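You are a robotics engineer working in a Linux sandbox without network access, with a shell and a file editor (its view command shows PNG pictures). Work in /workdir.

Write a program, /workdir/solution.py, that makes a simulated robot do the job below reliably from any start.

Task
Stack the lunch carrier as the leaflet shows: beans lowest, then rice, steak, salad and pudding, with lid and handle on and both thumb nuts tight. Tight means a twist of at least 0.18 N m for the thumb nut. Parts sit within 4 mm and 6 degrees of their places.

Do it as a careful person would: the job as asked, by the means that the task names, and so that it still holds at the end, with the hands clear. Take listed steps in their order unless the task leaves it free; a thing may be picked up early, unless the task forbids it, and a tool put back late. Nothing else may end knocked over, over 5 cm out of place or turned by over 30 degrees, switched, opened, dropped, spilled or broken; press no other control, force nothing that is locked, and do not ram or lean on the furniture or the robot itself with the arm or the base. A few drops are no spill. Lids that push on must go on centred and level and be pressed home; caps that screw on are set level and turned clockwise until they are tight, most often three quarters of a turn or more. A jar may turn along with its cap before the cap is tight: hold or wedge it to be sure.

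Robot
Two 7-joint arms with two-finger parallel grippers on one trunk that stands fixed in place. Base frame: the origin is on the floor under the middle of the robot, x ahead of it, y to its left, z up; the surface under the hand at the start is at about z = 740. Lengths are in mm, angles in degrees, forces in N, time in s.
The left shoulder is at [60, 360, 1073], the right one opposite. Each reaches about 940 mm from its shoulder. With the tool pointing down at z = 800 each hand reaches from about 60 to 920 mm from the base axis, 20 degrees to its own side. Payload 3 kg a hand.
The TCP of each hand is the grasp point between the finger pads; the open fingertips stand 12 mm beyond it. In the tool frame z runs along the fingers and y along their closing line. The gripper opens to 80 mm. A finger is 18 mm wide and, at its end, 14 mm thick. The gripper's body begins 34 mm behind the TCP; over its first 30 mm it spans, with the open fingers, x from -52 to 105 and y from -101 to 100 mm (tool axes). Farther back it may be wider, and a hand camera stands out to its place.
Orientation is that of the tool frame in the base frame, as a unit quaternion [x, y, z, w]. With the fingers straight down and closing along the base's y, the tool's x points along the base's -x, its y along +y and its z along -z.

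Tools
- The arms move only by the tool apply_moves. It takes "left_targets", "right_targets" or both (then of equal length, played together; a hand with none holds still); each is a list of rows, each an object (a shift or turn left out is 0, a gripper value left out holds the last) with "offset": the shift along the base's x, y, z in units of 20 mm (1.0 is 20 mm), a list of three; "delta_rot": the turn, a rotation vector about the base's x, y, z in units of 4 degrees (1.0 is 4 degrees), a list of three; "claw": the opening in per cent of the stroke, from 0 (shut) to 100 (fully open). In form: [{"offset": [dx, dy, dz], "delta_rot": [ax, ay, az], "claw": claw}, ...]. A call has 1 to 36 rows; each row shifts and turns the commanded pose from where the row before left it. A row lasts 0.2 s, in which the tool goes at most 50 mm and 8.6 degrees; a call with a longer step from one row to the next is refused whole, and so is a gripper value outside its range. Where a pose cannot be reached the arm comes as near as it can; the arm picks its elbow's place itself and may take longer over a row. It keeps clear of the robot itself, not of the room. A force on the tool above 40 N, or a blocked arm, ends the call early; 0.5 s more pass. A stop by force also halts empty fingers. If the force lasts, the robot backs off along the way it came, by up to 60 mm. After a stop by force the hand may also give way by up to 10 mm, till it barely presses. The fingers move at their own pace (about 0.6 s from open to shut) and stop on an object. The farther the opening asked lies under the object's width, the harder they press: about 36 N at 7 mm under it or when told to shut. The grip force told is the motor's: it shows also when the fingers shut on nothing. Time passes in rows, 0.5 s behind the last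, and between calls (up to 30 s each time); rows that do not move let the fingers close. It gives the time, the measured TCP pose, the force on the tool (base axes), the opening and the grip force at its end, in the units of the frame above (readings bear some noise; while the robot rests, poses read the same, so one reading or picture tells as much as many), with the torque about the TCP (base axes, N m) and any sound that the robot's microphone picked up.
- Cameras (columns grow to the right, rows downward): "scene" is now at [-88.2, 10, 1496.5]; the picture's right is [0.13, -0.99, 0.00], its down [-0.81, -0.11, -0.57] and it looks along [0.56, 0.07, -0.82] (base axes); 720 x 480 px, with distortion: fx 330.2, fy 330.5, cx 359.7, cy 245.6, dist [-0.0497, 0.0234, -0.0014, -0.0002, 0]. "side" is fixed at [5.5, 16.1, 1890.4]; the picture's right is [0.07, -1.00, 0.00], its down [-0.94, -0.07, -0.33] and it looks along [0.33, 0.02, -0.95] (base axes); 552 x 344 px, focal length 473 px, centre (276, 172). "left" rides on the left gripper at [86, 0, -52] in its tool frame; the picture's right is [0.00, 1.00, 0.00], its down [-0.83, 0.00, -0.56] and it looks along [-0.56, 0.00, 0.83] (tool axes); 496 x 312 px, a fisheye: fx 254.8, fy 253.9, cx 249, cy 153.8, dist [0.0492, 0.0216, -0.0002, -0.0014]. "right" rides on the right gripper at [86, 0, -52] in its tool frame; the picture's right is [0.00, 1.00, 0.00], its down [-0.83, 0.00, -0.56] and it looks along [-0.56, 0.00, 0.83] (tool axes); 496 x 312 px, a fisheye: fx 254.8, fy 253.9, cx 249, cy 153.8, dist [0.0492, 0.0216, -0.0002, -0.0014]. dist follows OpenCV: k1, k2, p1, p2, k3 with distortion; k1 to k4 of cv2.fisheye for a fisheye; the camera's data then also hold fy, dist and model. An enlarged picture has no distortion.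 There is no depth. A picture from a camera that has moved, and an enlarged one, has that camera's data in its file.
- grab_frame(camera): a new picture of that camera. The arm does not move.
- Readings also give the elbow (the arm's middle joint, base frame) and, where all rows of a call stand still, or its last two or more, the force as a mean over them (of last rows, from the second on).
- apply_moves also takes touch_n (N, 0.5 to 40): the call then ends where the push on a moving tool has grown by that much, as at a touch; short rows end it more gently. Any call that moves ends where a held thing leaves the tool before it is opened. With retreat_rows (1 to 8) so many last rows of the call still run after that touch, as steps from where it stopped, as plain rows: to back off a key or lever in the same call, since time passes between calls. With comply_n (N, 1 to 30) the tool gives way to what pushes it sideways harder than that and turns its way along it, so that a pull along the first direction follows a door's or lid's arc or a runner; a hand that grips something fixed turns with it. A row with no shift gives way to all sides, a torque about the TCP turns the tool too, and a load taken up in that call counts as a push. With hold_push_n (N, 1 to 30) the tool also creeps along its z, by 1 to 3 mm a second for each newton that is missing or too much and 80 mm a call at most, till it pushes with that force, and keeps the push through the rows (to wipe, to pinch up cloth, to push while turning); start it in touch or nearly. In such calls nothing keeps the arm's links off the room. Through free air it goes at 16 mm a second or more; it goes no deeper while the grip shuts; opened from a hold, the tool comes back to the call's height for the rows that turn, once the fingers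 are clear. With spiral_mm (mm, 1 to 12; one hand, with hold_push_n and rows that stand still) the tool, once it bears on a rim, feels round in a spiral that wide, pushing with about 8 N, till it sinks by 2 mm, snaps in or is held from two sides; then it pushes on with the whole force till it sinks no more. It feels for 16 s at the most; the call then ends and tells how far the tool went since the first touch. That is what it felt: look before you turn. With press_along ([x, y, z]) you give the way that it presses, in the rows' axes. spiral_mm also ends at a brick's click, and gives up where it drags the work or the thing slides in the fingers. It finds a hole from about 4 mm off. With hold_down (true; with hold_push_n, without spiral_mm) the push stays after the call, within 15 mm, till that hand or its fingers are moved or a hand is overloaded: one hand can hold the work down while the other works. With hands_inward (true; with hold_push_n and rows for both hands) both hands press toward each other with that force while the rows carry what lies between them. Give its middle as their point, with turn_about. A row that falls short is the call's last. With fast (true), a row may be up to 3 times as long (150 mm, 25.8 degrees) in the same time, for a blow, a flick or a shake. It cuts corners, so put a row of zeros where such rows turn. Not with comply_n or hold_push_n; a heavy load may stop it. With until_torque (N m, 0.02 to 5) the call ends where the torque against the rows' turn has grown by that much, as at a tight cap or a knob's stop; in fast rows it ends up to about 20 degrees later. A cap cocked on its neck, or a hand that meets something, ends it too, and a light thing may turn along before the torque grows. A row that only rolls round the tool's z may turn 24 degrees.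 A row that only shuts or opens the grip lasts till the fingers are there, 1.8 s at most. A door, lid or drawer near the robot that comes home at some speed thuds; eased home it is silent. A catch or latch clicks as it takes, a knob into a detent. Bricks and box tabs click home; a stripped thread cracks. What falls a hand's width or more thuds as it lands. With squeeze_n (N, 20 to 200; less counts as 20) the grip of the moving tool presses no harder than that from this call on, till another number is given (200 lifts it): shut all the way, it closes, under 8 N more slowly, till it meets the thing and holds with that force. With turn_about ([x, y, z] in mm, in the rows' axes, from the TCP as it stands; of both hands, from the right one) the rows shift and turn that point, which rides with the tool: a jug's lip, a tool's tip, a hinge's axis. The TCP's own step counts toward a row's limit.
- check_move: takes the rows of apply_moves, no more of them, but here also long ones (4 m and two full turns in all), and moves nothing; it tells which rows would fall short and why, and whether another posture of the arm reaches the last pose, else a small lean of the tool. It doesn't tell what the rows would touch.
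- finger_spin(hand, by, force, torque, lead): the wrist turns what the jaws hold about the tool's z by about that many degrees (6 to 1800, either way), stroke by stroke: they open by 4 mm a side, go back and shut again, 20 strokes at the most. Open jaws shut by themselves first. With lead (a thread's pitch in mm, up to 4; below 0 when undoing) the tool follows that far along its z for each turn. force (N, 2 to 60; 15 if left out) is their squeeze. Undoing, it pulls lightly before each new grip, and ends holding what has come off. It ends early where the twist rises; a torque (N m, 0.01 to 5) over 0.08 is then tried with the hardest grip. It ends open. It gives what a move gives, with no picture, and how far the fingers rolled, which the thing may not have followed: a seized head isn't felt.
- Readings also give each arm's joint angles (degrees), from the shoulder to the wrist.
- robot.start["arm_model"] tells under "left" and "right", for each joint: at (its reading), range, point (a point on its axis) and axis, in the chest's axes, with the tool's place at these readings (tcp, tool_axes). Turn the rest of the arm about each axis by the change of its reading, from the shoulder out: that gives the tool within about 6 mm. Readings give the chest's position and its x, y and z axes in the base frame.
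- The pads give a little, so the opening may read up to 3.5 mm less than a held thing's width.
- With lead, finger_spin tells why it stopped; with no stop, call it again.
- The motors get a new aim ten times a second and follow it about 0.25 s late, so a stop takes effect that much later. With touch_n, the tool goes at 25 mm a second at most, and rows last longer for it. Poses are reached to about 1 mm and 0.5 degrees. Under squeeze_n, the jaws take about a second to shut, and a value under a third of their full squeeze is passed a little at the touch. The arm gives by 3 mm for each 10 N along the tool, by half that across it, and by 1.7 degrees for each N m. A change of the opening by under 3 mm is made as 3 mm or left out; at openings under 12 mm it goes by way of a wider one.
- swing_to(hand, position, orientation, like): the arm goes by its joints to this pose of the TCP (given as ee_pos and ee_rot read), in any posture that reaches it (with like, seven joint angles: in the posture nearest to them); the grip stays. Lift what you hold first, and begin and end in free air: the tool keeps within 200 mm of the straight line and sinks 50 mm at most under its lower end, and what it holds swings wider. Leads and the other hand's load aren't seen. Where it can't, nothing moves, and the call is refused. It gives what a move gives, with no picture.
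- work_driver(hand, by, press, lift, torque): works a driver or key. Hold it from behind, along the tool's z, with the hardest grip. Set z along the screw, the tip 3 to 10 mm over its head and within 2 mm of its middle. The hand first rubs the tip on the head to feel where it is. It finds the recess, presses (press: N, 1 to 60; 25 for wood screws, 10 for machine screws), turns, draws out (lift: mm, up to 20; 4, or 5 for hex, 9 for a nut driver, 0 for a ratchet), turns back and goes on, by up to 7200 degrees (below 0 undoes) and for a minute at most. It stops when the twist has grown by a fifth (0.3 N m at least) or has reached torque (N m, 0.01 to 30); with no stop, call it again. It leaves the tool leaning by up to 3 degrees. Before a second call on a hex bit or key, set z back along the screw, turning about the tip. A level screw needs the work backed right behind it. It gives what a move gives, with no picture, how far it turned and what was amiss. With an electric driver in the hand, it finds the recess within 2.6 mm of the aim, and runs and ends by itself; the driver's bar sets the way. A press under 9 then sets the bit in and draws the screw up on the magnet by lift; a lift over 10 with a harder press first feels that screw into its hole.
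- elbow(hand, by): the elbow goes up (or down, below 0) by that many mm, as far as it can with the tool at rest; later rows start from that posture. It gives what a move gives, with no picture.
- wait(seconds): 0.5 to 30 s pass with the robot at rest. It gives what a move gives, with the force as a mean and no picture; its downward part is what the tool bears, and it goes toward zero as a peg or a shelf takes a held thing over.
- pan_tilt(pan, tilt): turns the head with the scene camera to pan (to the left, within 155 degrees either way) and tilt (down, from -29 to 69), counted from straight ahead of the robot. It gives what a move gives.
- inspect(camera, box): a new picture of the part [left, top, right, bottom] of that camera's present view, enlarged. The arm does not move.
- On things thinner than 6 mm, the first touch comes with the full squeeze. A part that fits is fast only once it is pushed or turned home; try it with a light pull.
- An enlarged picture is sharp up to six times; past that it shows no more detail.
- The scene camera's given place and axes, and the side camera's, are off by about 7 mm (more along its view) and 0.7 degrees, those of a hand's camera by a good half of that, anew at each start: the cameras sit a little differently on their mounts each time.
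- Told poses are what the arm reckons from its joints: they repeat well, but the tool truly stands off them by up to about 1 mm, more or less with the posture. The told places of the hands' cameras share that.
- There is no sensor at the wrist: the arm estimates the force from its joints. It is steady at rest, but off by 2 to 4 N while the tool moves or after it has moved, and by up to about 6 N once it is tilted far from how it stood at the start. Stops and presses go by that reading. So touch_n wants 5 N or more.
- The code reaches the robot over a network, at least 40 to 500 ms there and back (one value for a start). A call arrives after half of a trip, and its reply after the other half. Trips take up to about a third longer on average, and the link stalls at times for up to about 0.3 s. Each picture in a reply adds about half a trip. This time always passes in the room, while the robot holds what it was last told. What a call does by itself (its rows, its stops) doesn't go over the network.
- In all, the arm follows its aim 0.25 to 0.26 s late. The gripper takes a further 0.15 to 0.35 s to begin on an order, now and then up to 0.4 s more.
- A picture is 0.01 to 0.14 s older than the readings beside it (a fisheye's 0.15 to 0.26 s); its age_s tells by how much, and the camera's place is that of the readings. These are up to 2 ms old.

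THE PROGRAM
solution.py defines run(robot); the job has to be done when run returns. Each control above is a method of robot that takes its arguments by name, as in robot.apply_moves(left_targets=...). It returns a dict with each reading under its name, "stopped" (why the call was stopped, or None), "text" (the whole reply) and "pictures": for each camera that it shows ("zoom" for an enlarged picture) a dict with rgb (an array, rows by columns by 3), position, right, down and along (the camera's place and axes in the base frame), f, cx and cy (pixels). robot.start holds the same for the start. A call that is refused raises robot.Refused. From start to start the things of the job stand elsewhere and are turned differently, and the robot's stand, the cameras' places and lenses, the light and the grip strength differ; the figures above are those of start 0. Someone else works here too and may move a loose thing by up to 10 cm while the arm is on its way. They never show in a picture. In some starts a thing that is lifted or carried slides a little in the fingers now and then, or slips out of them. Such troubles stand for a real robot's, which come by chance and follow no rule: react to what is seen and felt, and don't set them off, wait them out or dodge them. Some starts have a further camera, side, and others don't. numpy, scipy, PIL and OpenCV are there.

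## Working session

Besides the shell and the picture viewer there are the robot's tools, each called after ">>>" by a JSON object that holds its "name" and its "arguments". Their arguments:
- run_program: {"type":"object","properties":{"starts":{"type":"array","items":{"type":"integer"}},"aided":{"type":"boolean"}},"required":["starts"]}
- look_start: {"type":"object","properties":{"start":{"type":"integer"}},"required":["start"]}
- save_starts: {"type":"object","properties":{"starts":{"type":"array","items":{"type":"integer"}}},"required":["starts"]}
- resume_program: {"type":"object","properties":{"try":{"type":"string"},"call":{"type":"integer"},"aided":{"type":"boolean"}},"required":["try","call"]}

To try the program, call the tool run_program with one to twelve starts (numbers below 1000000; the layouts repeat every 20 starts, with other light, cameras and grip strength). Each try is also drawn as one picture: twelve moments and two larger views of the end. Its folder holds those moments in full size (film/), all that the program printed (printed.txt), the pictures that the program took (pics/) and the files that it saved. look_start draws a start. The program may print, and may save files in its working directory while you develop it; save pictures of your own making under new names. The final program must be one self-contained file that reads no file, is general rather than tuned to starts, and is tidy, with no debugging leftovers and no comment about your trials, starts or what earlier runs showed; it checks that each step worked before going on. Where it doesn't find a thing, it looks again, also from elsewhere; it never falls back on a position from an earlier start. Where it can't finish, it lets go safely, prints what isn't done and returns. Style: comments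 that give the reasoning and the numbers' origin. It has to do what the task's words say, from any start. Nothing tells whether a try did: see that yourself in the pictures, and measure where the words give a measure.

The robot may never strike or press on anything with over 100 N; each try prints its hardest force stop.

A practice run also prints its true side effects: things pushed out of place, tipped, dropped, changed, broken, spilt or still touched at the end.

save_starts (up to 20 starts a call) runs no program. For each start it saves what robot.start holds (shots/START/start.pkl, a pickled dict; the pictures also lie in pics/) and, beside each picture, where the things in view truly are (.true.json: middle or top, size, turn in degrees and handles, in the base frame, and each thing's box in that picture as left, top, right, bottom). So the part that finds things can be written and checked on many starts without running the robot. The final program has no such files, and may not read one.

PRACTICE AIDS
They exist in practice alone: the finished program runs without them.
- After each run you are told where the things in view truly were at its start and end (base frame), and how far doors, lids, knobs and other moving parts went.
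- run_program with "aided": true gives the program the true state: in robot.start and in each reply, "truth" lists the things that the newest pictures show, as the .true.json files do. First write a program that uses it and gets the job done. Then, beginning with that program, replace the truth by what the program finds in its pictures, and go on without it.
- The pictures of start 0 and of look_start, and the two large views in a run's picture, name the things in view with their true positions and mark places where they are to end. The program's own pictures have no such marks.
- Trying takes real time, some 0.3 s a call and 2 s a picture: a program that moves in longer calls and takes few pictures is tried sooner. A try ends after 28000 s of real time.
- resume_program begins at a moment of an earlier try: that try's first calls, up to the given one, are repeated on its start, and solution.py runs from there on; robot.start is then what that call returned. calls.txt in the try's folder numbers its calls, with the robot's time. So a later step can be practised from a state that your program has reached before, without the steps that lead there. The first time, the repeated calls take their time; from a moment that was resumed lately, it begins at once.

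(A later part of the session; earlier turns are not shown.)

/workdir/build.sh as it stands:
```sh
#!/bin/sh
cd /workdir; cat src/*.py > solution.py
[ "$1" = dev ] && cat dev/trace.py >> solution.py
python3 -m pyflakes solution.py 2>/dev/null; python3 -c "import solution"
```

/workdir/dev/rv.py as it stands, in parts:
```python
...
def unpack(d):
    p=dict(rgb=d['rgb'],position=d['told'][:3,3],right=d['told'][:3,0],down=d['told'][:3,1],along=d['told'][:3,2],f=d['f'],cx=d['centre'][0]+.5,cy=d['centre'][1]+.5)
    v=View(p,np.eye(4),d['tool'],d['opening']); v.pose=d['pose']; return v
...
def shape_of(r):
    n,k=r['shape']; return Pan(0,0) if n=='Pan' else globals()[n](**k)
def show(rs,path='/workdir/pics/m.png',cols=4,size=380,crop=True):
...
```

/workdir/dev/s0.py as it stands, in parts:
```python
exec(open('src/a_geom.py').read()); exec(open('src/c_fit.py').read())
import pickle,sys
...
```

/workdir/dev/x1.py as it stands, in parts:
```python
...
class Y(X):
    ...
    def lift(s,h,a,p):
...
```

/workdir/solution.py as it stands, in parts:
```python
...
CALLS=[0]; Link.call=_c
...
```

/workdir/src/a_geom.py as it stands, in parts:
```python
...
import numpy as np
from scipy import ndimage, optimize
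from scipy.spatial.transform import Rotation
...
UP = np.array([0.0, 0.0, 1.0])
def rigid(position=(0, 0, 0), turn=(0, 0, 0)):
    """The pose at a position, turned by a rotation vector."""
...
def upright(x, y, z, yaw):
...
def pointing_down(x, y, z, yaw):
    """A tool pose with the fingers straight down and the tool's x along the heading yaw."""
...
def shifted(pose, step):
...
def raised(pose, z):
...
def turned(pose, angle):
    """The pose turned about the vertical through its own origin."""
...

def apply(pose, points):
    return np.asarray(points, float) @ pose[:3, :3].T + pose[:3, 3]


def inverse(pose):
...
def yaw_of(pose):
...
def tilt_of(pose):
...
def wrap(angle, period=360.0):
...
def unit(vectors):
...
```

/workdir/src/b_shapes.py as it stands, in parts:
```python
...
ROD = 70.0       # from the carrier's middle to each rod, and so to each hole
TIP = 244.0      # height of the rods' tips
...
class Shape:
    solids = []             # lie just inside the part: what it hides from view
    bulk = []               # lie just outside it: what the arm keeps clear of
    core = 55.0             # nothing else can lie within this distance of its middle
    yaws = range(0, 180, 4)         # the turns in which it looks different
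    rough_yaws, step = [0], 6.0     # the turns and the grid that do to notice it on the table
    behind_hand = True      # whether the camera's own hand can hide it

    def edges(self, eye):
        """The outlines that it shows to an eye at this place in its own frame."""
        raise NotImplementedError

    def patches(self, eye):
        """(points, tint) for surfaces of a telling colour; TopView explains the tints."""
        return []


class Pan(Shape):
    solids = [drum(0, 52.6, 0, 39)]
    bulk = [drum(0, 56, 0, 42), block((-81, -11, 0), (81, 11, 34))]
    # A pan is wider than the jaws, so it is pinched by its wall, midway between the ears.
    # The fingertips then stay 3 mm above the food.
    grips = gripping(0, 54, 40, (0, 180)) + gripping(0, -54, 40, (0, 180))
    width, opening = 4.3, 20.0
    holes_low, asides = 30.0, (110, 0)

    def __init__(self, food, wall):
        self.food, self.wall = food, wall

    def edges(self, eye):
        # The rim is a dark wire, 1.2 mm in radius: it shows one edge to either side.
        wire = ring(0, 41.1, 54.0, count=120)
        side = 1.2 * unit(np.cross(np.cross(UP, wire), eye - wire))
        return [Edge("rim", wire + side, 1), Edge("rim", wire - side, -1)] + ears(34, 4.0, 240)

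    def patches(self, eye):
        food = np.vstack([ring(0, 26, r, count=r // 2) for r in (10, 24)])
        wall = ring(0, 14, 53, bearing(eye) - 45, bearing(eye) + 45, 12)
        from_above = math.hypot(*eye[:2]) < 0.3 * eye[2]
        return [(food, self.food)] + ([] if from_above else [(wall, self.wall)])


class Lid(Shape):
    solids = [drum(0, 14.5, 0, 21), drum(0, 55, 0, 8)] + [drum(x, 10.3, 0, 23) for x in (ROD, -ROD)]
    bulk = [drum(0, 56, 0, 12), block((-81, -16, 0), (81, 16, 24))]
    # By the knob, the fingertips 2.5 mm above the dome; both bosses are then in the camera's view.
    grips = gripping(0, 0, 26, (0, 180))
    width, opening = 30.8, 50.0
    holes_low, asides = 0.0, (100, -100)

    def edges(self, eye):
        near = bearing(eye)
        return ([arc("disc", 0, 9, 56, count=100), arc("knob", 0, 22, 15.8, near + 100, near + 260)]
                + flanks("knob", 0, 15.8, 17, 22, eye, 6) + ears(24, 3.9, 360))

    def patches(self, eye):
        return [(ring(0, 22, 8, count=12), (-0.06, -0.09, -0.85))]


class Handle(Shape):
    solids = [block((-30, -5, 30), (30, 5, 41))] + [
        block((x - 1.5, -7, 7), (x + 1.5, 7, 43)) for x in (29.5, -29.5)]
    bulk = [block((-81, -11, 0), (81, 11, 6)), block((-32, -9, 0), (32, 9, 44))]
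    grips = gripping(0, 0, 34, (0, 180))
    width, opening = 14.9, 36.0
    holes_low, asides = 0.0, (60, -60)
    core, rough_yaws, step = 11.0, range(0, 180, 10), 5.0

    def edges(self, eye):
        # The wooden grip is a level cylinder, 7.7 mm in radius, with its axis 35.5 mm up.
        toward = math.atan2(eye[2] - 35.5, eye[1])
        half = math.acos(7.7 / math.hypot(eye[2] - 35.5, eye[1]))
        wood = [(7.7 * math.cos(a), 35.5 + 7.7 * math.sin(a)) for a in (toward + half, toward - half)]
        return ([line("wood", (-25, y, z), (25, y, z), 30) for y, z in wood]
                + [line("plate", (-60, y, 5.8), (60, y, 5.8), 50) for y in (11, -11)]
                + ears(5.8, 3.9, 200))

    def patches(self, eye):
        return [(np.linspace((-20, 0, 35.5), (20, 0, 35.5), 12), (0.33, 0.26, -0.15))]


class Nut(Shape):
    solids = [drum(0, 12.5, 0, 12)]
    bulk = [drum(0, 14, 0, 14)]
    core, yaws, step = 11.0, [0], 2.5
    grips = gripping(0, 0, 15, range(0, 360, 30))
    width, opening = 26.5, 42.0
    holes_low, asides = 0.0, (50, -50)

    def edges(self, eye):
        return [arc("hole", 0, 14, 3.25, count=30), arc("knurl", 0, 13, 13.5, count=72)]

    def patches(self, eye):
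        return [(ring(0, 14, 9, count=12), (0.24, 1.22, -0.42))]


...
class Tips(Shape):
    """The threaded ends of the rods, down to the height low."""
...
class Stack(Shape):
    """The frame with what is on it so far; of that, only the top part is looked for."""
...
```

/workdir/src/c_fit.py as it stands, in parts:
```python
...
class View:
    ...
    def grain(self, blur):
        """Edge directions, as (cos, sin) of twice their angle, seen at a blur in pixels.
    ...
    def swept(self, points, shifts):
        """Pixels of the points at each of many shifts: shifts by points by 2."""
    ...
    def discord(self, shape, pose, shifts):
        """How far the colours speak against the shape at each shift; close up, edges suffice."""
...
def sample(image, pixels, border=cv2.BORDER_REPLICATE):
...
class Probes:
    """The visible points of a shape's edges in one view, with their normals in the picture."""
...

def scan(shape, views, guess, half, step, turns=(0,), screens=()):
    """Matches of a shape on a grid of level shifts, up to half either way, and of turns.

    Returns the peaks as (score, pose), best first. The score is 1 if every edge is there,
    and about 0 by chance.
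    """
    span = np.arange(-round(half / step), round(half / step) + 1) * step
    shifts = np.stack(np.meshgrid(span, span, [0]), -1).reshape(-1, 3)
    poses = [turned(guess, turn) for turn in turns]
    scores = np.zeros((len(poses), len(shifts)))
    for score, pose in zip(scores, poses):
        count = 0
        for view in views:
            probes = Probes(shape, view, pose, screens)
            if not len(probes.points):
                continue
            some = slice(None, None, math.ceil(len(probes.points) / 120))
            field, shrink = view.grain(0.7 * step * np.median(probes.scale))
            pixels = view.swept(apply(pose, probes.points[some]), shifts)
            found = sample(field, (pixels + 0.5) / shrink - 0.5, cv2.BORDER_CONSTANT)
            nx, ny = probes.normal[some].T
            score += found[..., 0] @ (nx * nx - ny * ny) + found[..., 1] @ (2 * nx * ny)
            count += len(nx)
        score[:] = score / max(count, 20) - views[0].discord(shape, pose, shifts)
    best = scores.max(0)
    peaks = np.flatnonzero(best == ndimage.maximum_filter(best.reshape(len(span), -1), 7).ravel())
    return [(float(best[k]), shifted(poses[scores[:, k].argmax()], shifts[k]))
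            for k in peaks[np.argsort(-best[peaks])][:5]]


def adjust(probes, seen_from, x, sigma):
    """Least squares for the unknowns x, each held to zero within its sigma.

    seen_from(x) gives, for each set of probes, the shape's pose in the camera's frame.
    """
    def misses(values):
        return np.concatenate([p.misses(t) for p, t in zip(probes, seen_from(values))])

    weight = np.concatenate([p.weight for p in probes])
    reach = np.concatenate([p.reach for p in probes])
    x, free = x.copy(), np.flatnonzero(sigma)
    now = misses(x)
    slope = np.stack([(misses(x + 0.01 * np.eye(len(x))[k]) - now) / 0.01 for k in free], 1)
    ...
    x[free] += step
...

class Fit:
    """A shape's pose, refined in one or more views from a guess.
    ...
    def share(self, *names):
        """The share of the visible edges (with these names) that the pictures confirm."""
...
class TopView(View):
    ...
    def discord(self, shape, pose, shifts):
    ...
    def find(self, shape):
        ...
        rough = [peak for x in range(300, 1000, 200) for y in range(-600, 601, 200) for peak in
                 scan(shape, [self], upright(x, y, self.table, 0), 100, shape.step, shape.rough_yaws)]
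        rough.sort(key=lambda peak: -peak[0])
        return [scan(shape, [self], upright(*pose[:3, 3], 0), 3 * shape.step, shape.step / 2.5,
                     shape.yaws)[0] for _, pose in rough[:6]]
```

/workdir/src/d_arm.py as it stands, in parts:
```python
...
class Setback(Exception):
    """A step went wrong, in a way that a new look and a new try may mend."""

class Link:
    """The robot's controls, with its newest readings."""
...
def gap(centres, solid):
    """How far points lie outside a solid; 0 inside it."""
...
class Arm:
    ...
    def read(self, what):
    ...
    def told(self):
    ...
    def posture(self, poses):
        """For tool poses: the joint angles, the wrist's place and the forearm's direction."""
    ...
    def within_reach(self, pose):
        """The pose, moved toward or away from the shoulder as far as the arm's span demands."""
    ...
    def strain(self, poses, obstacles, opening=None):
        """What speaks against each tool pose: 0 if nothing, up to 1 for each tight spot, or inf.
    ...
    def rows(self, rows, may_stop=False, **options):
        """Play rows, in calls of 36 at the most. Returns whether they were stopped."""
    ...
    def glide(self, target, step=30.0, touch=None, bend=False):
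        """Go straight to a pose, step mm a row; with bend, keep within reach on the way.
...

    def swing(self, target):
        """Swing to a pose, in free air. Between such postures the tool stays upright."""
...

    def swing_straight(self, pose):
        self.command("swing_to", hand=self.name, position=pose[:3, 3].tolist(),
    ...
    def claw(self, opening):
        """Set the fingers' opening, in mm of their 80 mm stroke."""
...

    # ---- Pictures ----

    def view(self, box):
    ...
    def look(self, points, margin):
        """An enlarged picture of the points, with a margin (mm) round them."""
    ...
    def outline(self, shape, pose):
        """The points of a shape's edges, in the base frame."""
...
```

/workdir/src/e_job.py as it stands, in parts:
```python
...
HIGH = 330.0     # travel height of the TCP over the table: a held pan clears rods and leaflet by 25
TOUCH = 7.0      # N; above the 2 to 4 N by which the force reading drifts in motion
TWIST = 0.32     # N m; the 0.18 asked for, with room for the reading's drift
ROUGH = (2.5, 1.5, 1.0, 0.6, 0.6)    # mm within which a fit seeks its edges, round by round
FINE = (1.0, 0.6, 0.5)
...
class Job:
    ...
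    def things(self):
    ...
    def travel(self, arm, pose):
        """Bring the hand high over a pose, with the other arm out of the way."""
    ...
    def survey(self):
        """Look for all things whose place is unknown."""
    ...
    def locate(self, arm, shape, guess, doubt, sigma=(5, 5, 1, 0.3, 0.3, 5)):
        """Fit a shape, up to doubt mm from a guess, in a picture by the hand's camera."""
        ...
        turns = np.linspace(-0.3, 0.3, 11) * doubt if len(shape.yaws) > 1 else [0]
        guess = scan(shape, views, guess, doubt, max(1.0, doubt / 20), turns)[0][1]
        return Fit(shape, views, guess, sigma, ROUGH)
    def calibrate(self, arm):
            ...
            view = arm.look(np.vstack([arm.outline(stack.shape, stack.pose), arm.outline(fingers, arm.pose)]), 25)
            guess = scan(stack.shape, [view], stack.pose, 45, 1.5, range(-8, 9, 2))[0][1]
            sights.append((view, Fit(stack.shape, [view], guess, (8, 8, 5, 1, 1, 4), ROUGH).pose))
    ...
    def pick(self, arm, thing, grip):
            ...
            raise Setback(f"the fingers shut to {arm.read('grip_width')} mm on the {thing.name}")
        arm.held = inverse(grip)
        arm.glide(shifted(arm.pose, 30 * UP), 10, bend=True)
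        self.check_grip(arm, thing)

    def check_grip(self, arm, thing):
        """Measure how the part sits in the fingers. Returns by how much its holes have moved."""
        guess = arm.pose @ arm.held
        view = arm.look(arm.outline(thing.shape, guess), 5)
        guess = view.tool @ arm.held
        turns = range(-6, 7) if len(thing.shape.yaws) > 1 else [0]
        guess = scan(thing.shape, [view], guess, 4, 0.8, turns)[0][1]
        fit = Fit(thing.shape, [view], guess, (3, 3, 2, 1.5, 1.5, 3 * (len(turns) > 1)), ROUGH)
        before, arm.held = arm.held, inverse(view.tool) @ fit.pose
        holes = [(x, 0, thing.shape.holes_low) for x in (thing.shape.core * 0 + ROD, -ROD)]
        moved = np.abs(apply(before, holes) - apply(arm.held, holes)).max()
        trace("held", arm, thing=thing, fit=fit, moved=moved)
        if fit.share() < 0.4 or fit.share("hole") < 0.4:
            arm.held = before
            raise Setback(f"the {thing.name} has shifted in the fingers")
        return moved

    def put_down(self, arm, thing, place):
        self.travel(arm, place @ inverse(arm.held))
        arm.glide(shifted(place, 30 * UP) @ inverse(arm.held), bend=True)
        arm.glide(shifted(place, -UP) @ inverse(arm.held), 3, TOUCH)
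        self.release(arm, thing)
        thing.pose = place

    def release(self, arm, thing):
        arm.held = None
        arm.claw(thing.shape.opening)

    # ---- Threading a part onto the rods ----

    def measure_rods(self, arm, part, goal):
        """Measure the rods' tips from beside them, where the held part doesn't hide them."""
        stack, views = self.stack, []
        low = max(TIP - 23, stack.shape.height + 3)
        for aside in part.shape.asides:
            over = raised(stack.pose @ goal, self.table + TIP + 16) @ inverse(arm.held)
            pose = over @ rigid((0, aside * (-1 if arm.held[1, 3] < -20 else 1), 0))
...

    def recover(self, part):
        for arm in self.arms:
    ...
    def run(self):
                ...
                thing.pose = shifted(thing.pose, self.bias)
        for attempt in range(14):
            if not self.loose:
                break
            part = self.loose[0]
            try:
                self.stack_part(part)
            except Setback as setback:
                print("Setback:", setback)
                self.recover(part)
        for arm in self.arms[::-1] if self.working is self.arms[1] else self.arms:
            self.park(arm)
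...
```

View /workdir/start0/pics/000_scene.png

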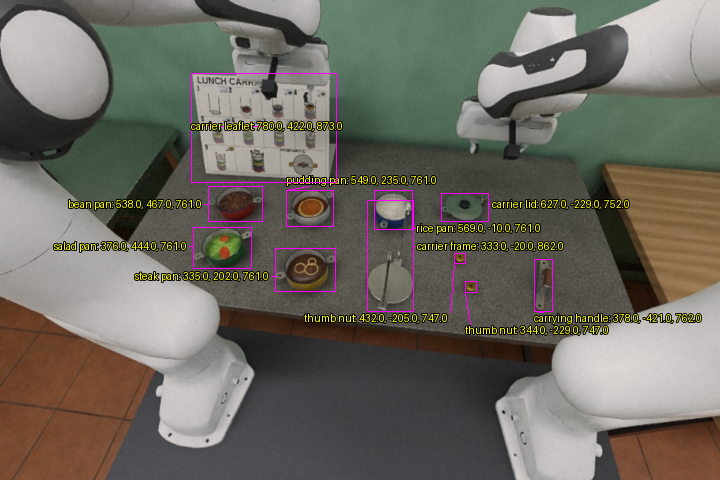

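```bash
cd /workdir && ls runs runs/011_start6 | head -80; cat runs/011_start6/printed.txt; cat dev/geo.py | sed -n 1,140p | grep -n "def " ; cat dev/lay.py dev/p0.py
```

```text
runs:
002_start3
003_start3
004_start3
005_start2
006_start2
007_start2
008_start8
009_start5
009_start9
010_start0
010_start1
010_start10
010_start2
010_start3
010_start4
010_start5
010_start6
010_start7
010_start8
011_start6

runs/011_start6:
calls.txt
film
film.png
pics
printed.txt
rec001.pkl
rec002.pkl
rec003.pkl
rec004.pkl
rec005.pkl
rec006.pkl
rec007.pkl
rec008.pkl
rec009.pkl
rec010.pkl
rec011.pkl
rec012.pkl
rec013.pkl
rec014.pkl
rec015.pkl
rec016.pkl
rec017.pkl
rec018.pkl
rec019.pkl
rec020.pkl
rec021.pkl
rec022.pkl
rec023.pkl
rec024.pkl
rec025.pkl
rec026.pkl
rec027.pkl
rec028.pkl
rec029.pkl
rec030.pkl
rec031.pkl
rec032.pkl
rec033.pkl
rec034.pkl
rec035.pkl
rec036.pkl
rec037.pkl
rec038.pkl
rec039.pkl
rec040.pkl
rec041.pkl
solution.py
12 surveyed  [] 
26 calibrated r x [0.89, 3.45, -0.31, -0.1, 0.35, 0.41, 2.17, 2.29, -1.05, 1.13] shares [0.8, 0.9, 0.89, 0.96, 1.0, 0.95]
42 calibrated l x [0.25, -2.6, -3.96, 0.11, -0.06, -0.18, 2.75, 0.15, -0.28, 0.13] shares [0.92, 0.92, 0.93, 0.98, 0.96, 0.93]
42 plan l bean pan strain 0.03 lean 0 
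47 located l bean pan share 0.89 hole 1.00 err [0.3, -0.5, -1.1] 0.2 tilt 0.1/0 
49 located l bean pan share 0.82 hole 1.00 err [0.2, -0.7, -0.8] 0.2 tilt 0.2/0 
53 held l bean pan share 0.67 hole 0.89 err [-0.4, -0.5, -0.3] 0.3 tilt 1.0/1 moved 1.33
60 rods l frame share 0.63 hole 0.81 err [3.1, 0.1, -1.0] 2.2 tilt 0.0/0 
63 held l bean pan share 0.61 hole 0.90 err [0.0, -0.0, -0.9] 0.3 tilt 0.6/0 moved 1.03
63 aligned l shift [-0.08, -0.51, 0.64] turn [-0.57, -0.31, -0.18]
65 held l bean pan share 0.63 hole 0.83 err [0.1, -0.3, -0.6] 0.4 tilt 0.3/1 moved 0.11
65 aligned l shift [0.09, 0.62, -0.12] turn [-0.05, 0.32, -0.22]
67 held l bean pan share 0.62 hole 0.96 err [-0.4, -0.4, -1.2] 0.2 tilt 0.4/0 moved 0.72
67 aligned l shift [0.41, -0.55, -0.02] turn [0.29, -0.22, -0.02]
69 held l bean pan share 0.62 hole 0.89 err [0.4, 0.1, -0.5] -0.2 tilt 0.1/0 moved 0.2
69 aligned l shift [-0.25, -0.34, -0.47] turn [0.05, 0.02, 0.41]
71 held l bean pan share 0.35 hole 0.38 err [-0.3, 1.7, -0.5] 4.1 tilt 2.6/7 moved 4.92
Setback: the bean pan has shifted in the fingers
76 plan l bean pan strain 0.03 lean 0 
81 located l bean pan share 0.89 hole 1.00 err [0.4, -0.5, -1.1] 0.2 tilt 0.2/0 
83 located l bean pan share 0.81 hole 1.00 err [0.4, -0.4, -1.2] 0.2 tilt 0.3/0 
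87 held l bean pan share 0.63 hole 0.93 err [-0.5, 0.0, -1.0] 0.3 tilt 1.2/1 moved 0.86
   ! 88 apply_moves stopped in row 10 (left hand): the held thing left the tool; the commanded pose is now the measured one ['heard: thud']
Setback: it slipped out of the fingers
88 plan l bean pan strain 0.03 lean 0 
92 located l bean pan share 0.89 hole 1.00 err [-0.3, -0.7, -1.0] -0.0 tilt 0.3/0 
94 located l bean pan share 0.80 hole 1.00 err [-0.2, -0.4, -0.9] -0.0 tilt 0.3/0 
98 held l bean pan share 0.68 hole 0.93 err [0.2, -0.0, -0.8] 0.2 tilt 1.2/1 moved 1.47
105 rods l frame share 0.96 hole 0.94 err [-0.0, -0.2, -1.5] -0.4 tilt 0.0/0 
108 held l bean pan share 0.65 hole 0.87 err [-0.3, 0.4, -0.7] -0.3 tilt 0.4/0 moved 0.95
108 aligned l shift [0.21, -0.55, -0.0] turn [-0.29, -0.3, -0.02]
110 held l bean pan share 0.66 hole 0.87 err [-0.3, 0.4, -0.9] 0.6 tilt 0.4/0 moved 0.05
110 aligned l shift [0.18, 0.45, 0.25] turn [-0.29, -0.25, 0.0]
112 held l bean pan share 0.64 hole 0.81 err [0.3, 0.5, -0.8] 0.7 tilt 0.4/1 moved 0.08
115 lowered l F [-1.1, -1.5, 2.4] T [0.28, 0.1, 0.3] w 4.5 z 785.1 yaw 94 off 0.69
117 seated l bean pan share 0.73 hole 0.96 err [-0.1, 0.9, -0.7] 0.7 tilt 0.4/0 shift [-0.17, 0.26, 0.74]
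117 plan l rice pan strain 0.04 lean 0 
123 located l rice pan share 0.99 hole 1.00 err [-0.4, -0.3, -0.8] -0.0 tilt 0.1/0 
125 located l rice pan share 0.90 hole 1.00 err [-0.3, -0.0, -0.9] -0.0 tilt 0.0/0 
129 held l rice pan share 0.73 hole 0.83 err [-0.3, 0.4, -1.1] 0.1 tilt 0.9/1 moved 1.31
136 rods l frame share 0.98 hole 0.95 err [-0.0, -0.3, -1.4] -0.3 tilt 0.0/0 
139 held l rice pan share 0.55 hole 0.76 err [-0.4, 0.2, 0.9] -0.2 tilt 1.3/0 moved 5.76
139 aligned l shift [0.2, 1.0, 3.57] turn [1.25, -0.11, -1.08]
141 held l rice pan share 0.82 hole 0.97 err [0.4, -0.1, -0.3] 0.0 tilt 1.0/1 moved 3.12
141 aligned l shift [-0.68, 0.4, 1.54] turn [-0.9, -0.44, -0.3]
143 held l rice pan share 0.80 hole 0.94 err [-0.5, 0.3, -1.0] -0.5 tilt 0.3/0 moved 0.03
143 aligned l shift [0.33, 0.22, -0.57] turn [0.14, -0.23, 0.19]
145 held l rice pan share 0.79 hole 0.91 err [0.6, 0.3, -1.1] -0.5 tilt 0.3/0 moved 0.04
145 aligned l shift [-0.72, 0.2, 0.45] turn [0.1, -0.3, 0.19]
147 held l rice pan share 0.79 hole 0.85 err [-0.3, 0.0, -1.0] 0.1 tilt 0.4/1 moved 0.07
149 lowered l F [-0.9, 0.6, -1.6] T [0.06, 0.08, 0.09] w 4.4 z 828.9 yaw 93 off 1.36
151 seated l rice pan share 0.83 hole 0.92 err [0.5, 0.1, -0.9] 0.3 tilt 0.3/0 shift [-0.56, 0.45, 0.49]
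151 plan r steak pan strain 0.08 lean 0 
159 located r steak pan share 0.94 hole 1.00 err [0.1, -0.1, -0.9] -0.2 tilt 0.1/0 
161 located r steak pan share 0.90 hole 1.00 err [-0.3, 0.3, -0.3] -0.2 tilt 0.2/0 
165 held r steak pan share 0.66 hole 1.00 err [-0.0, 0.7, -1.3] 0.1 tilt 0.9/1 moved 1.23
173 rods r frame share 0.77 hole 0.81 err [-3.7, -0.7, -0.8] 2.7 tilt 0.0/0 
176 held r steak pan share 0.59 hole 0.79 err [1.9, 1.1, 3.2] -1.4 tilt 2.1/0 moved 8.17
176 aligned r shift [-3.37, 4.37, 1.27] turn [-2.08, 0.41, 5.13]
178 held r steak pan share 0.61 hole 0.96 err [0.6, 0.6, 0.9] -0.9 tilt 0.5/1 moved 2.1
178 aligned r shift [0.84, -0.59, 1.93] turn [-0.33, 0.32, -0.46]
180 held r steak pan share 0.73 hole 1.00 err [-0.2, -0.2, -0.5] 0.4 tilt 1.4/1 moved 3.26
180 aligned r shift [1.48, -0.78, 2.33] turn [1.4, -0.36, -0.73]
182 held r steak pan share 0.75 hole 0.96 err [0.1, 0.0, -1.2] -0.1 tilt 0.0/0 moved 0.17
182 aligned r shift [0.27, -0.01, 0.37] turn [0.03, 0.02, -0.27]
184 held r steak pan share 0.72 hole 0.96 err [-0.1, 0.4, -1.1] -0.1 tilt 0.7/1 moved 0.71
Setback: the steak pan caught on a rod's tip
   ! 187 apply_moves stopped in row 1 (right hand): the held thing left the tool; the commanded pose is now the measured one ['heard: thud']
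Traceback (most recent call last):
  File "solution.py", line 1235, in run
    self.stack_part(part)
    ~~~~~~~~~~~~~~~^^^^^^
  File "solution.py", line 1200, in stack_part
    self.thread(arm, part, goal)
    ~~~~~~~~~~~^^^^^^^^^^^^^^^^^
  File "solution.py", line 1144, in thread
    raise Setback(f"the {part.name} caught on a rod's tip")
<run_path>.Setback: the steak pan caught on a rod's tip

During handling of the above exception, another exception occurred:

Traceback (most recent call last):
  File "solution.py", line 1245, in run
    Job(robot).run()
    ~~~~~~~~~~~~~~^^
  File "solution.py", line 1238, in run
    self.recover(part)
    ~~~~~~~~~~~~^^^^^^
  File "solution.py", line 1218, in recover
    self.put_down(arm, part, part.pose)
    ~~~~~~~~~~~~~^^^^^^^^^^^^^^^^^^^^^^
  File "solution.py", line 1089, in put_down
    arm.glide(shifted(place, 30 * UP) @ inverse(arm.held), bend=True)
    ~~~~~~~~~^^^^^^^^^^^^^^^^^^^^^^^^^^^^^^^^^^^^^^^^^^^^^^^^^^^^^^^^
  File "solution.py", line 804, in glide
    return self.rows(rows, True, touch_n=touch) if touch else self.rows(rows)
                                                              ~~~~~~~~~^^^^^^
  File "solution.py", line 787, in rows
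    return any(self.command("apply_moves", may_stop, **{f"{self.name}_targets": rows[k:k + 36]}, **options)
  File "solution.py", line 787, in <genexpr>
    return any(self.command("apply_moves", may_stop, **{f"{self.name}_targets": rows[k:k + 36]}, **options)
               ~~~~~~~~~~~~^^^^^^^^^^^^^^^^^^^^^^^^^^^^^^^^^^^^^^^^^^^^^^^^^^^^^^^^^^^^^^^^^^^^^^^^^^^^^^^^
  File "solution.py", line 780, in command
    raise Setback("it slipped out of the fingers")
<run_path>.Setback: it slipped out of the fingers
5:def arc(name,x,y,z,r,a0=0,a1=360,sense=0,n=None):
8:def line(name,p,q,sense=0,n=20): return Edge(name,np.linspace(p,q,n),sense)
9:def flanks(name,x,y,r,z0,z1,eye,n=20):
12:def cyl(x,y,r,z0,z1): return (np.array([x-r,y-r,z0]),np.array([x+r,y+r,z1]),True)
13:def box(lo,hi): return (np.array(lo,float),np.array(hi,float),False)
14:def hand_solids(w): return [box((-11,s*w/2 if s>0 else -w/2-26,-40),(11,w/2+26 if s>0 else -w/2,13)) for s in (1,-1)]+[box((-25,-100,-90),(22,100,-35))]
15:def load(run): return pickle.load(open(f'runs/{run}/shots.pkl','rb'))
16:def tool_of(s):
18:def view(s,m=np.eye(4)): return View(s['pic'],m,tool_of(s),s['state'][s['cam']+'_grip_width'])
19:def draw(v,probes,sc=2,crop=True):
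29:def sheet(ims,path,cols=3,size=500):
36:def bead(name,r,z,t,eye,n=120):
42:    def __init__(s,G): s.G=G
46:    def solids(s): return [cyl(0,0,52.6,0,39)]
47:    def edges(s,eye):
55:    def solids(s): return [cyl(0,0,14.5,0,23)]+[cyl(k*70,0,10.3,0,23) for k in (1,-1)]
56:    def edges(s,eye):
64:    def edges(s,eye):
69:    def edges(s,eye):
74:    def edges(s,eye):
84:def ba(items,G,m0=np.eye(4),frozen=(),use_tool=False,reaches=(8,5,3,2,1.2,0.8,0.6),slack=0.001,fix_mount=None):
94:    def state(x,k):
103:        def res(x):
124:def loadr(run):
130:def tool_of(s): return camera_pose(s['pic'])@inverse(NOM)
135:    def edges(s,eye):
140:def fing(w): return type('Fing',(Fing,),dict(w=w))
import json,glob,numpy as np,cv2,math
def layout(k):
    out={}
    for f in sorted(glob.glob(f'/workdir/shots/{k}/pics/*.true.json')):
        for t in json.load(open(f))['things']:
            key=(t['name'],round(t['centre'][0]),round(t['centre'][1]))
            out[key]=t
    return list(out.values())
if __name__=='__main__':
    ims=[]
    for k in range(20):
        im=np.full((300,440,3),255,np.uint8); S=0.3
        P=lambda x,y:(int(220-y*S),int(300-x*S))
        for s in(1,-1):
            cv2.circle(im,P(60,s*360),4,(0,0,0),-1); cv2.circle(im,P(60,s*360),int(790*S),(200,200,200),1); cv2.circle(im,P(60,s*360),int(290*S),(200,200,255),1)
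        L=layout(k)
        for t in L:
            x,y,_=t['centre']; a=math.radians(t['yaw']); u=np.array([math.cos(a),math.sin(a)]); v=np.array([-u[1],u[0]])
            col={'bean':(0,0,200),'rice':(200,0,0),'stea':(0,200,220),'sala':(0,160,0),'pudd':(150,150,255)}.get(t['name'][:4],(60,60,60))
            if 'leaflet' in t['name'] or 'handle' in t['name']:
                c=[np.array([x,y])+u*i*t['size'][0]/2+v*j*t['size'][1]/2 for i,j in((1,1),(1,-1),(-1,-1),(-1,1))]
                cv2.polylines(im,[np.array([P(*p) for p in c])],True,col,1)
            elif 'nut' in t['name']: cv2.circle(im,P(x,y),4,(0,140,255),-1)
            else:
                cv2.circle(im,P(x,y),int(56*S),col,-1 if 'frame' in t['name'] else 2)
                for s in(1,-1): cv2.circle(im,P(*(np.array([x,y])+s*70*u)),3,col,-1)
        cv2.putText(im,f'{k} n={len(L)}',(5,15),0,.5,(0,0,0)); cv2.rectangle(im,(0,0),(439,299),(0,0,0)); ims.append(im)
    cv2.imwrite('/workdir/pics/lay.png',np.vstack([np.hstack(ims[i:i+4]) for i in range(0,20,4)]))
import sys,pickle,time; sys.path.insert(0,'/workdir')
from solution import *
from lay import layout
class Rb: pass
def job_for(k):
    r=Rb(); r.start=pickle.load(open(f'shots/{k}/start.pkl','rb')); j=Job(r); L=layout(k)
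    for t in j.things():
        key={'frame':'carrier frame','lid':'carrier lid','handle':'carrying handle','leaflet':'carrier leaflet'}.get(t.name,'thumb nut' if 'nut' in t.name else t.name)
        u=next((u for u in L if u['name']==key),None)
        if u is None: continue
        L.remove(u); t.pose=upright(*u['centre'][:2],740,u['yaw'])
        if t.name=='leaflet': t.pose=t.pose@upright(0,-96.5,0,90)
    return j
if __name__=='__main__':
  j=job_for(3); a=j.arms[0]; print(a.posture(a.told)[0].round(1),a.read('joint angles')); a=j.arms[1]; print(a.posture(a.told)[0].round(1),a.read('joint angles'),LENS.round(2))
  for k in range(20):
    j=job_for(k); out=[]; t0=time.time()
    for part in list(j.loose):
        p=j.plan(part,j.stack.pose); out.append(f"{part.name[:4]} {p.arm.name[0] if p.arm else '-'}{p.strain:.2f}{'L' if p.arm and tilt_of(p.grip)>1 else ' '}")
        j.loose.remove(part); j.working=p.arm
        if 'nut' in part.name:
            if p.arm: j.free_rods.remove(round(p.goal[0,3]))
        else: j.stack.shape=Stack(part.shape,part.seat)
    print(f'{k:2d}',*out,round(time.time()-t0,1))
```

```bash
cd /workdir && cp -r src src_v1 && python3 - <<'EOF'
import re
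p='src/c_fit.py'; s=open(p).read()
old=s[s.index('def scan('):s.index('def adjust(')]
new='''def grid(step, *halves):
    """Shifts on a grid, up to each half either way along x, y and z."""
    spans = [np.arange(-round(half / step), round(half / step) + 1) * step for half in halves]
    return np.stack(np.meshgrid(*spans, indexing="ij"), -1)


def scan(shape, views, poses, step, half, rise=0.0, screens=()):
    """Matches of a shape at these poses, each shifted by up to half sideways and by rise upright.

    Returns the peaks as (score, pose), best first. The score is 1 if every edge is there,
    and about 0 by chance.
    """
    cells = grid(step, half, half, rise)
    shifts = cells.reshape(-1, 3)
    scores = np.zeros((len(poses), len(shifts)))
    for score, pose in zip(scores, poses):
        count = 0
        for view in views:
            probes = Probes(shape, view, pose, screens)
            if not len(probes.points):
                continue
            some = slice(None, None, math.ceil(len(probes.points) / 120))
            field, shrink = view.grain(0.7 * step * np.median(probes.scale))
            pixels = view.swept(apply(pose, probes.points[some]), shifts)
            found = sample(field, (pixels + 0.5) / shrink - 0.5, cv2.BORDER_CONSTANT)
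            nx, ny = probes.normal[some].T
            score += found[..., 0] @ (nx * nx - ny * ny) + found[..., 1] @ (2 * nx * ny)
            count += len(nx)
        score[:] = score / max(count, 20) - views[0].discord(shape, pose, shifts)
    best = scores.max(0)
    peaks = np.flatnonzero(best == ndimage.maximum_filter(best.reshape(cells.shape[:3]), 7).ravel())
    return [(float(best[k]), shifted(poses[scores[:, k].argmax()], shifts[k]))
            for k in peaks[np.argsort(-best[peaks])][:5]]


'''
s=s.replace(old,new)
s=s.replace('''scan(shape, [self], upright(x, y, self.table, 0), 100, shape.step, shape.rough_yaws)]''','''scan(shape, [self], turns_of(upright(x, y, self.table, 0), shape.rough_yaws), shape.step, 100)]''')
s=s.replace('''        return [scan(shape, [self], upright(*pose[:3, 3], 0), 3 * shape.step, shape.step / 2.5,
                     shape.yaws)[0] for _, pose in rough[:6]]''','''        return [scan(shape, [self], turns_of(upright(*pose[:3, 3], 0), shape.yaws), shape.step / 2.5,
                     3 * shape.step)[0] for _, pose in rough[:6]]''')
open(p,'w').write(s)
p='src/a_geom.py'; s=open(p).read()
s=s.replace('''def apply(''','''def turns_of(pose, angles):
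    return [turned(pose, angle) for angle in angles]


def apply(''').replace('from scipy import ndimage, optimize','from scipy import ndimage')
open(p,'w').write(s)

p='src/d_arm.py'; s=open(p).read()
old=s[s.index('    def swing(self'):s.index('    def swing_straight')]
new='''    def arc_to(self, target, count):
        """So many poses along a swing: heading, reach, height and roll all change evenly."""
        start = self.pose
        first, last = self.posture(start)[0], self.posture(target)[0]
        out, far = ((pose[:3, 3] - self.shoulder) * (1, 1, 0) for pose in (start, target))
        step = unit(out) * (np.linalg.norm(far) - np.linalg.norm(out)) + (target[2, 3] - start[2, 3]) * UP
        heading, roll = self.side * (first[0] - last[0]), self.side * (last[6] - first[6])
        return [upright(*self.shoulder, t * heading) @ shifted(turned(start, t * roll), t * step - self.shoulder)
                for t in np.arange(1, count) / count] + [target]

    def swing(self, target):
        """Swing to a pose, in free air. Between such postures the tool stays upright."""
        target = self.within_reach(target)
        near, far = (math.hypot(*(pose[:3, 3] - self.shoulder)[:2]) for pose in (self.pose, target))
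        # A swing sags as the elbow opens; in legs of 150 mm that is under 10 mm.
        for leg in self.arc_to(target, math.ceil(abs(far - near) / 150)):
            self.swing_straight(leg)

'''
s=s.replace(old,new)
s=s.replace('''    # ---- Pictures ----
''','''    def roll(self, angle, step):
        """Rows that turn the tool about its own z, by step degrees a row at the most."""
        count = math.ceil(abs(angle) / step)
        return [{"delta_rot": (self.told[:3, 2] * angle / count / 4).tolist()}] * count

    # ---- Pictures ----
''')
open(p,'w').write(s)

p='src/e_job.py'; s=open(p).read()
s=s.replace('TOUCH = 7.0      # N; above the 2 to 4 N by which the force reading drifts in motion','TOUCH = 10.0     # N; the force reading may swing by 4 N either way in motion')
s=s.replace('guess = scan(shape, views, guess, doubt, max(1.0, doubt / 20), turns)[0][1]','guess = scan(shape, views, turns_of(guess, turns), max(1.0, doubt / 20), doubt)[0][1]')
s=s.replace('guess = scan(stack.shape, [view], stack.pose, 45, 1.5, range(-8, 9, 2))[0][1]','guess = scan(stack.shape, [view], turns_of(stack.pose, range(-8, 9, 2)), 1.5, 45)[0][1]')
old=s[s.index('        arm.held = inverse(grip)\n'):s.index('    def put_down')]
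new='''        arm.held = inverse(grip)
        arm.glide(shifted(arm.pose, LOW * UP), 15, bend=True)
        self.check_grip(arm, thing)

    def check_grip(self, arm, thing):
        """Measure how the part sits in the fingers. Returns by how much its holes have moved."""
        shape = thing.shape
        view = arm.look(arm.outline(shape, arm.pose @ arm.held), 8)
        guess, is_round = view.tool @ arm.held, len(shape.yaws) == 1
        sigma = (3, 3, 2, 2, 2, 0 if is_round else 3)
        fit = Fit(shape, [view], guess, sigma, ROUGH[1:])
        if fit.share() < 0.6 or fit.share("hole") < 0.75:
            # It has slid or swivelled between the pads.
            poses = [view.tool @ rigid(turn=(0, pitch, roll)) @ arm.held
                     for pitch in range(-12, 13, 3) for roll in ([0] if is_round else range(-8, 9, 2))]
            fits = [Fit(shape, [view], pose, sigma, ROUGH) for _, pose in scan(shape, [view], poses, 1.5, 7.5, 7.5)[:3]]
            fit = max(fits + [fit], key=lambda f: f.share() + f.share("hole"))
        before, arm.held = arm.held, inverse(view.tool) @ fit.pose
        moved = np.abs(apply(before, shape.holes) - apply(arm.held, shape.holes)).max()
        trace("held", arm, thing=thing, fit=fit, moved=moved)
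        if fit.share() < 0.4 or fit.share("hole") < 0.4:
            arm.held = before
            raise Setback(f"the {thing.name} has shifted in the fingers")
        return moved

    def carry(self, arm, target):
        """Bring the held part high over a pose. It stays low, where a fall does the least harm,
        for as long as it is well clear of the tall things."""
        way = np.array(arm.arc_to(raised(target, arm.pose[2, 3]), 20))
        tall = [(t.shape, t.pose) for t in (self.stack, self.leaflet) if t.pose is not None]
        clear = np.isfinite(arm.strain(way, tall))
        for shape, pose in tall:
            middles = apply(inverse(pose), (way @ arm.held)[:, :3, 3])
            clear &= np.min([gap(middles, solid) for solid in shape.bulk], 0) > 81 + 35
        count = int(np.argmin(np.append(clear, False)))
        if count > 2:
            arm.swing(way[count - 1])
        arm.glide(raised(arm.pose, target[2, 3]), 48, bend=True)
        arm.swing(target)

'''
s=s.replace(old,new)
s=s.replace('''TOUCH =''','''LOW = 60.0       # a part is lifted so far to pass over the others, which are 44 mm tall at most
TOUCH =''',1)
old=s[s.index('    def measure_rods'):s.index('    def recover')]
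new='''    def measure_rods(self, arm, part, plan):
        """Measure the rods from either side of their line, with the empty hand that will thread."""
        stack = self.stack

        def aside(y):
            over = stack.pose @ plan.goal @ shifted(plan.grip, -plan.grip[:3, 3])
            return arm.within_reach(raised(over @ rigid((0, y, 0)), self.table + TIP + 55))

        self.travel(arm, aside(75))
        arm.claw(16)
        arm.glide(aside(75))
        fit = self.locate(arm, stack.shape, stack.pose, 25)
        trace("stack", arm, thing=stack, fit=fit)
        if fit.share() < 0.45:
            stack.pose = None
            raise Setback("the frame is not where it was")
        stack.pose = upright(*fit.pose[:2, 3], self.table, yaw_of(fit.pose))
        low = max(TIP - 40, stack.shape.height + 3)
        tips = [Tips([x], low) for x in self.free_rods]
        views = [[arm.look(arm.outline(tip, stack.pose), 8)] for tip in tips]
        arm.glide(aside(-75))
        places = []
        for tip, seen in zip(tips, views):
            seen.append(arm.look(arm.outline(tip, stack.pose), 8))
            fit = Fit(tip, seen, scan(tip, seen, [stack.pose], 0.4, 2.8)[0][1], (2, 2, 1, 0, 0, 0), FINE)
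            trace("rod", arm, thing=stack, fit=fit, off=(fit.pose - stack.pose)[:3, 3])
            if fit.share() < 0.5:
                raise Setback("a rod's tip can't be made out")
            places.append(apply(inverse(stack.pose) @ fit.pose, (0, 0, 0)))
        turn = math.degrees((places[0][1] - places[-1][1]) / (2 * ROD))
        stack.pose = stack.pose @ upright(*np.mean(places, 0), turn)
        trace("rods", arm, pose=stack.pose)

    def thread(self, arm, part, goal):
        """Lower the held part over the rods' tips, until they stand 9 mm in its holes."""
        stack, depth = self.stack, part.shape.holes[0][2]

        def holding_at(z):
            """The tool's pose when the holes are z above the tips."""
            return raised(stack.pose @ goal, stack.pose[2, 3] + TIP - depth + z) @ inverse(arm.held)

        self.carry(arm, holding_at(depth + 22))
        arm.glide(holding_at(10))
        for _ in range(3):
            self.check_grip(arm, part)
            aim = holding_at(5)
            miss = np.abs(apply(arm.pose @ arm.held, part.shape.holes) - apply(aim @ arm.held, part.shape.holes))
            trace("aligned", arm, miss=miss.max(0))
            # The holes leave the rods 1 mm of play and the tips' chamfer takes up 1 mm more.
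            if miss[:, :2].max() < 0.7:
                break
            arm.glide(aim)
            if miss[:, :2].max() < 2:
                break
        met = self.press(arm, holding_at(-9), 2.5)
        if self.check_grip(arm, part) > 2.5 or met:
            raise Setback(f"the {part.name} caught on a rod's tip")

    def press(self, arm, target, step):
        """Go down gently to a pose. Returns whether something firm stopped the hand 3 mm short."""
        for _ in range(3):
            height = arm.pose[2, 3]
            if not arm.glide(target, step, TOUCH) or arm.pose[2, 3] < target[2, 3] + 3:
                return False
            trace("touch", arm, left=arm.pose[2, 3] - target[2, 3])
            if arm.pose[2, 3] > height - 4:
                break
        return True

    def lower(self, arm, part, goal):
        """Slide the part down the rods until it rests."""
        seat = (self.stack.pose @ goal @ inverse(arm.held))[2, 3]
        met = self.press(arm, raised(arm.pose, seat + 0.5), 5)
        trace("lowered", arm, off=arm.pose[2, 3] - seat)
        if met:
            raise Setback(f"the {part.name} sticks on the rods")

    def is_seated(self, arm, part, goal):
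        seat = self.stack.pose @ goal
        fit = self.locate(arm, part.shape, seat, 5, (3, 3, 2, 1, 1, 3))
        shift = fit.pose[:3, 3] - seat[:3, 3]
        trace("seated", arm, thing=part, fit=fit, shift=shift)
        return fit.share() > 0.4 and np.abs(shift).max() < 3

    def tighten(self, arm, nut, goal):
        """Run the nut down in strokes of 120 degrees, which keep the fingers off the handle's post."""
        place, middle = self.stack.pose @ goal, yaw_of(arm.pose)
        for stroke in range(30):
            # The thread's pitch is 1 mm.
            start = pointing_down(*place[:2, 3], place[2, 3] + 15 + max(6 - stroke / 3, 0), middle + 60)
            arm.rows([{"claw": 45}] + arm.roll(wrap(yaw_of(arm.pose) - yaw_of(start)), 23))
            arm.glide(start)
            arm.rows([{"claw": 0}], squeeze_n=20)
            before = arm.read("wrist_torque")[2]
            stopped = arm.rows(arm.roll(120, 8), True, until_torque=TWIST)
            trace("stroke", arm, stroke=stroke, before=before, stopped=stopped, joints=arm.read("joint angles"))
            if stopped:
                held = arm.read("wrist_torque")[2]
                arm.rows([{"claw": 45}], squeeze_n=200)
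                trace("twist", arm, held=held)
                return
        raise Setback(f"the {nut.name} doesn't get tight")

    def stack_part(self, part):
        if part.pose is None or self.stack.pose is None:
            self.survey()
        if part.pose is None or self.stack.pose is None:
            raise Setback(f"the {part.name} or the frame can't be seen")
        plan = self.plan(part, self.stack.pose)
        trace("plan", plan.arm, part=part, plan=plan)
        if plan.arm is None:
            raise Setback(f"neither arm can bring the {part.name} onto the frame")
        arm, goal, is_nut = plan.arm, plan.goal, isinstance(part.shape, Nut)
        self.measure_rods(arm, part, plan)
        self.pick(arm, part, plan.grip)
        try:
            self.thread(arm, part, goal)
            self.lower(arm, part, shifted(goal, 6 * is_nut * UP))
        except Slip:
            trace("slipped", arm, part=part)
            part.pose = None
            arm.claw(part.shape.opening)
            if not self.is_seated(arm, part, shifted(goal, 6 * is_nut * UP)):
                raise
        self.release(arm, part)
        if is_nut:
            self.tighten(arm, part, goal)
        if not self.is_seated(arm, part, goal):
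            part.pose = None
            raise Setback(f"the {part.name} is not in its place")
        if is_nut:
            self.free_rods.remove(round(goal[0, 3]))
        else:
            self.stack.shape = Stack(part.shape, part.seat)
        self.loose.remove(part)

'''
s=s.replace(old,new)
s=s.replace('''        for attempt in range(14):
            if not self.loose:
                break
            part = self.loose[0]
            try:
                self.stack_part(part)
            except Setback as setback:
                print("Setback:", setback)
                self.recover(part)
''','''        failures = 0
        while self.loose and failures < 3:
            part = self.loose[0]
            try:
                self.recover(part)
                self.stack_part(part)
                failures = 0
            except Setback as setback:
                print("Setback:", setback)
                trace("setback " + str(setback), None)
                failures += 1
                if isinstance(setback, Slip):
                    part.pose = None
''')
open(p,'w').write(s)

p='src/d_arm.py'; s=open(p).read()
s=s.replace('''class Link:''','''class Slip(Setback):
    """The held part has left the fingers."""


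class Link:''').replace('raise Setback("it slipped out of the fingers")','raise Slip("it slipped out of the fingers")')
open(p,'w').write(s)

p='src/b_shapes.py'; s=open(p).read()
s=s.replace('    holes_low, asides = 30.0, (110, 0)\n','    holes = [(ROD, 0, 30), (-ROD, 0, 30)]\n').replace('    holes_low, asides = 0.0, (100, -100)\n','').replace('    holes_low, asides = 0.0, (60, -60)\n','').replace('    holes_low, asides = 0.0, (50, -50)\n','    holes = [(0, 0, 0)]\n')
s=s.replace('''    behind_hand = True ''','''    holes = [(ROD, 0, 0), (-ROD, 0, 0)]    # where the rods enter it
    behind_hand = True ''')
open(p,'w').write(s)
EOF
cat > dev/trace.py <<'EOF'


# ---- development only ----
import pickle, time, traceback
TRUTH={}; NPIC=[0]; CALLS=[0]; NOW=[0]; LOGF=[]
def log(*a):
    if not LOGF: LOGF.append(open('trace.txt','w'))
    print(*a,file=LOGF[0],flush=True)
_call=Link.call
def _c(self,control,**a):
    r=_call(self,control,**a); CALLS[0]+=1; NOW[0]=r.get('t',NOW[0])
    if r.get('truth'):
        TRUTH['now']=r['truth']
    x=[l for l in r['text'].split('\n') if l.startswith('heard') or 'short' in l or 'leant' in l or 'reach' in l]
    if x or (r.get('stopped') and 'touch_n' not in a and 'until_torque' not in a): log('   !',CALLS[0],f't{NOW[0]:.1f}',control,(r.get('stopped') or '')[:70],[l[:150] for l in x])
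    return r
Link.call=_c
_fit=Fit.__init__
def _f(self,shape,views,guess,sigma,reaches,screens=()):
    _fit(self,shape,views,guess,sigma,reaches,screens); self.args=(shape,views,guess,sigma,reaches,screens)
Fit.__init__=_f
def R(v,n=1): return np.round(np.asarray(v,float),n).tolist()
def pack(v): return dict(rgb=cv2.imencode('.png',v.rgb.astype(np.uint8))[1],told=v.told,pose=v.pose,tool=v.tool,opening=v.opening,f=v.f,centre=v.centre)
def keyof(name): return {'frame':'carrier frame','lid':'carrier lid','handle':'carrying handle'}.get(name,'thumb nut' if 'nut' in name else name)
def err(name,pose):
    T=[t for t in TRUTH.get('now',[]) if t['name']==keyof(name)]
    if not T or pose is None: return ''
    t=min(T,key=lambda t:np.linalg.norm(np.array(t['centre'])-pose[:3,3]))
    c=apply(pose,(0,0,t['size'][2]/2))
    return f"err {R(c-t['centre'])} {round(wrap(yaw_of(pose)-t['yaw'],180),1) if 'nut' not in name else ''} tilt {tilt_of(pose):.1f}/{t['tilt']}"
def shape_rec(sh):
    if isinstance(sh,Stack): return ('Stack',dict(top=shape_rec(sh.top),seat=sh.lift[2]))
    return (type(sh).__name__,{a:b for a,b in vars(sh).items() if a in('places','low','food','wall')})
def trace(what,arm,**k):
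    head=f"{CALLS[0]} t{NOW[0]:.1f} {what} {arm.name[0] if arm else ''}"; rec=dict(what=what,call=CALLS[0])
    if 'fit' in k:
        f=k.pop('fit'); t=k.pop('thing'); sh,views,*rest=f.args
        rec.update(name=t.name,shape=shape_rec(sh),views=[pack(v) for v in views],guess=rest[0],pose=f.pose,truth=TRUTH.get('now'),share=f.share())
        head+=f" {t.name} share {f.share():.2f} hole {f.share('hole','tip'):.2f} {err(t.name,f.pose) if what!='rod' else ''}"
    if what=='calibrated':
        rec.update(views=[pack(p.view) for p in k.pop('probes')[:3]],x=k['x'],truth=TRUTH.get('now'))
    if what=='rods': head+=' '+err('frame',k.pop('pose'))
    if what=='plan':
        p=k.pop('plan'); head+=f" {k.pop('part').name} strain {p.strain:.2f}"+(f" lean {tilt_of(p.grip):.0f}" if p.arm else '')
    if what=='slipped':
        p=k.pop('part'); head+=f" {p.name} at {R(arm.pose[:3,3],0)}"
    if what=='surveyed':
        head+=' '+str([t.name for t in k.pop('job').things() if t.pose is None])
    if what in('stroke','twist','lowered','touch'): head+=f" F {arm.read('force')} T {arm.read('wrist_torque')} w {arm.read('grip_width')} z {arm.pose[2,3]:.1f} yaw {yaw_of(arm.pose):.0f}"
    log(head,' '.join(f'{a} {b if isinstance(b,str) else R(b,2)}' for a,b in k.items()))
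    if 'views' in rec:
        NPIC[0]+=1; pickle.dump(rec,open(f'rec{NPIC[0]:03d}.pkl','wb'))
EOF
sed -i "s/rgb=d\['rgb'\],/rgb=d['rgb'] if d['rgb'].ndim==3 else cv2.imdecode(d['rgb'],1),/" dev/rv.py
python3 - <<'EOF'
s=open('/workdir/dev/rv.py').read()
s=s.replace("""    n,k=r['shape']; return Pan(0,0) if n=='Pan' else globals()[n](**k)""","""    n,k=r['shape'] if isinstance(r,dict) else r
    if n=='Stack': return Stack(shape_of(k['top']),k['seat'])
    return globals()[n](**k)""")
open('/workdir/dev/rv.py','w').write(s)
EOF
./build.sh dev; df -h /workdir | tail -1; du -sh runs/011_start6
```

```text
/dev/vda        252G  1.9G   80G   3% /
64M	runs/011_start6
```

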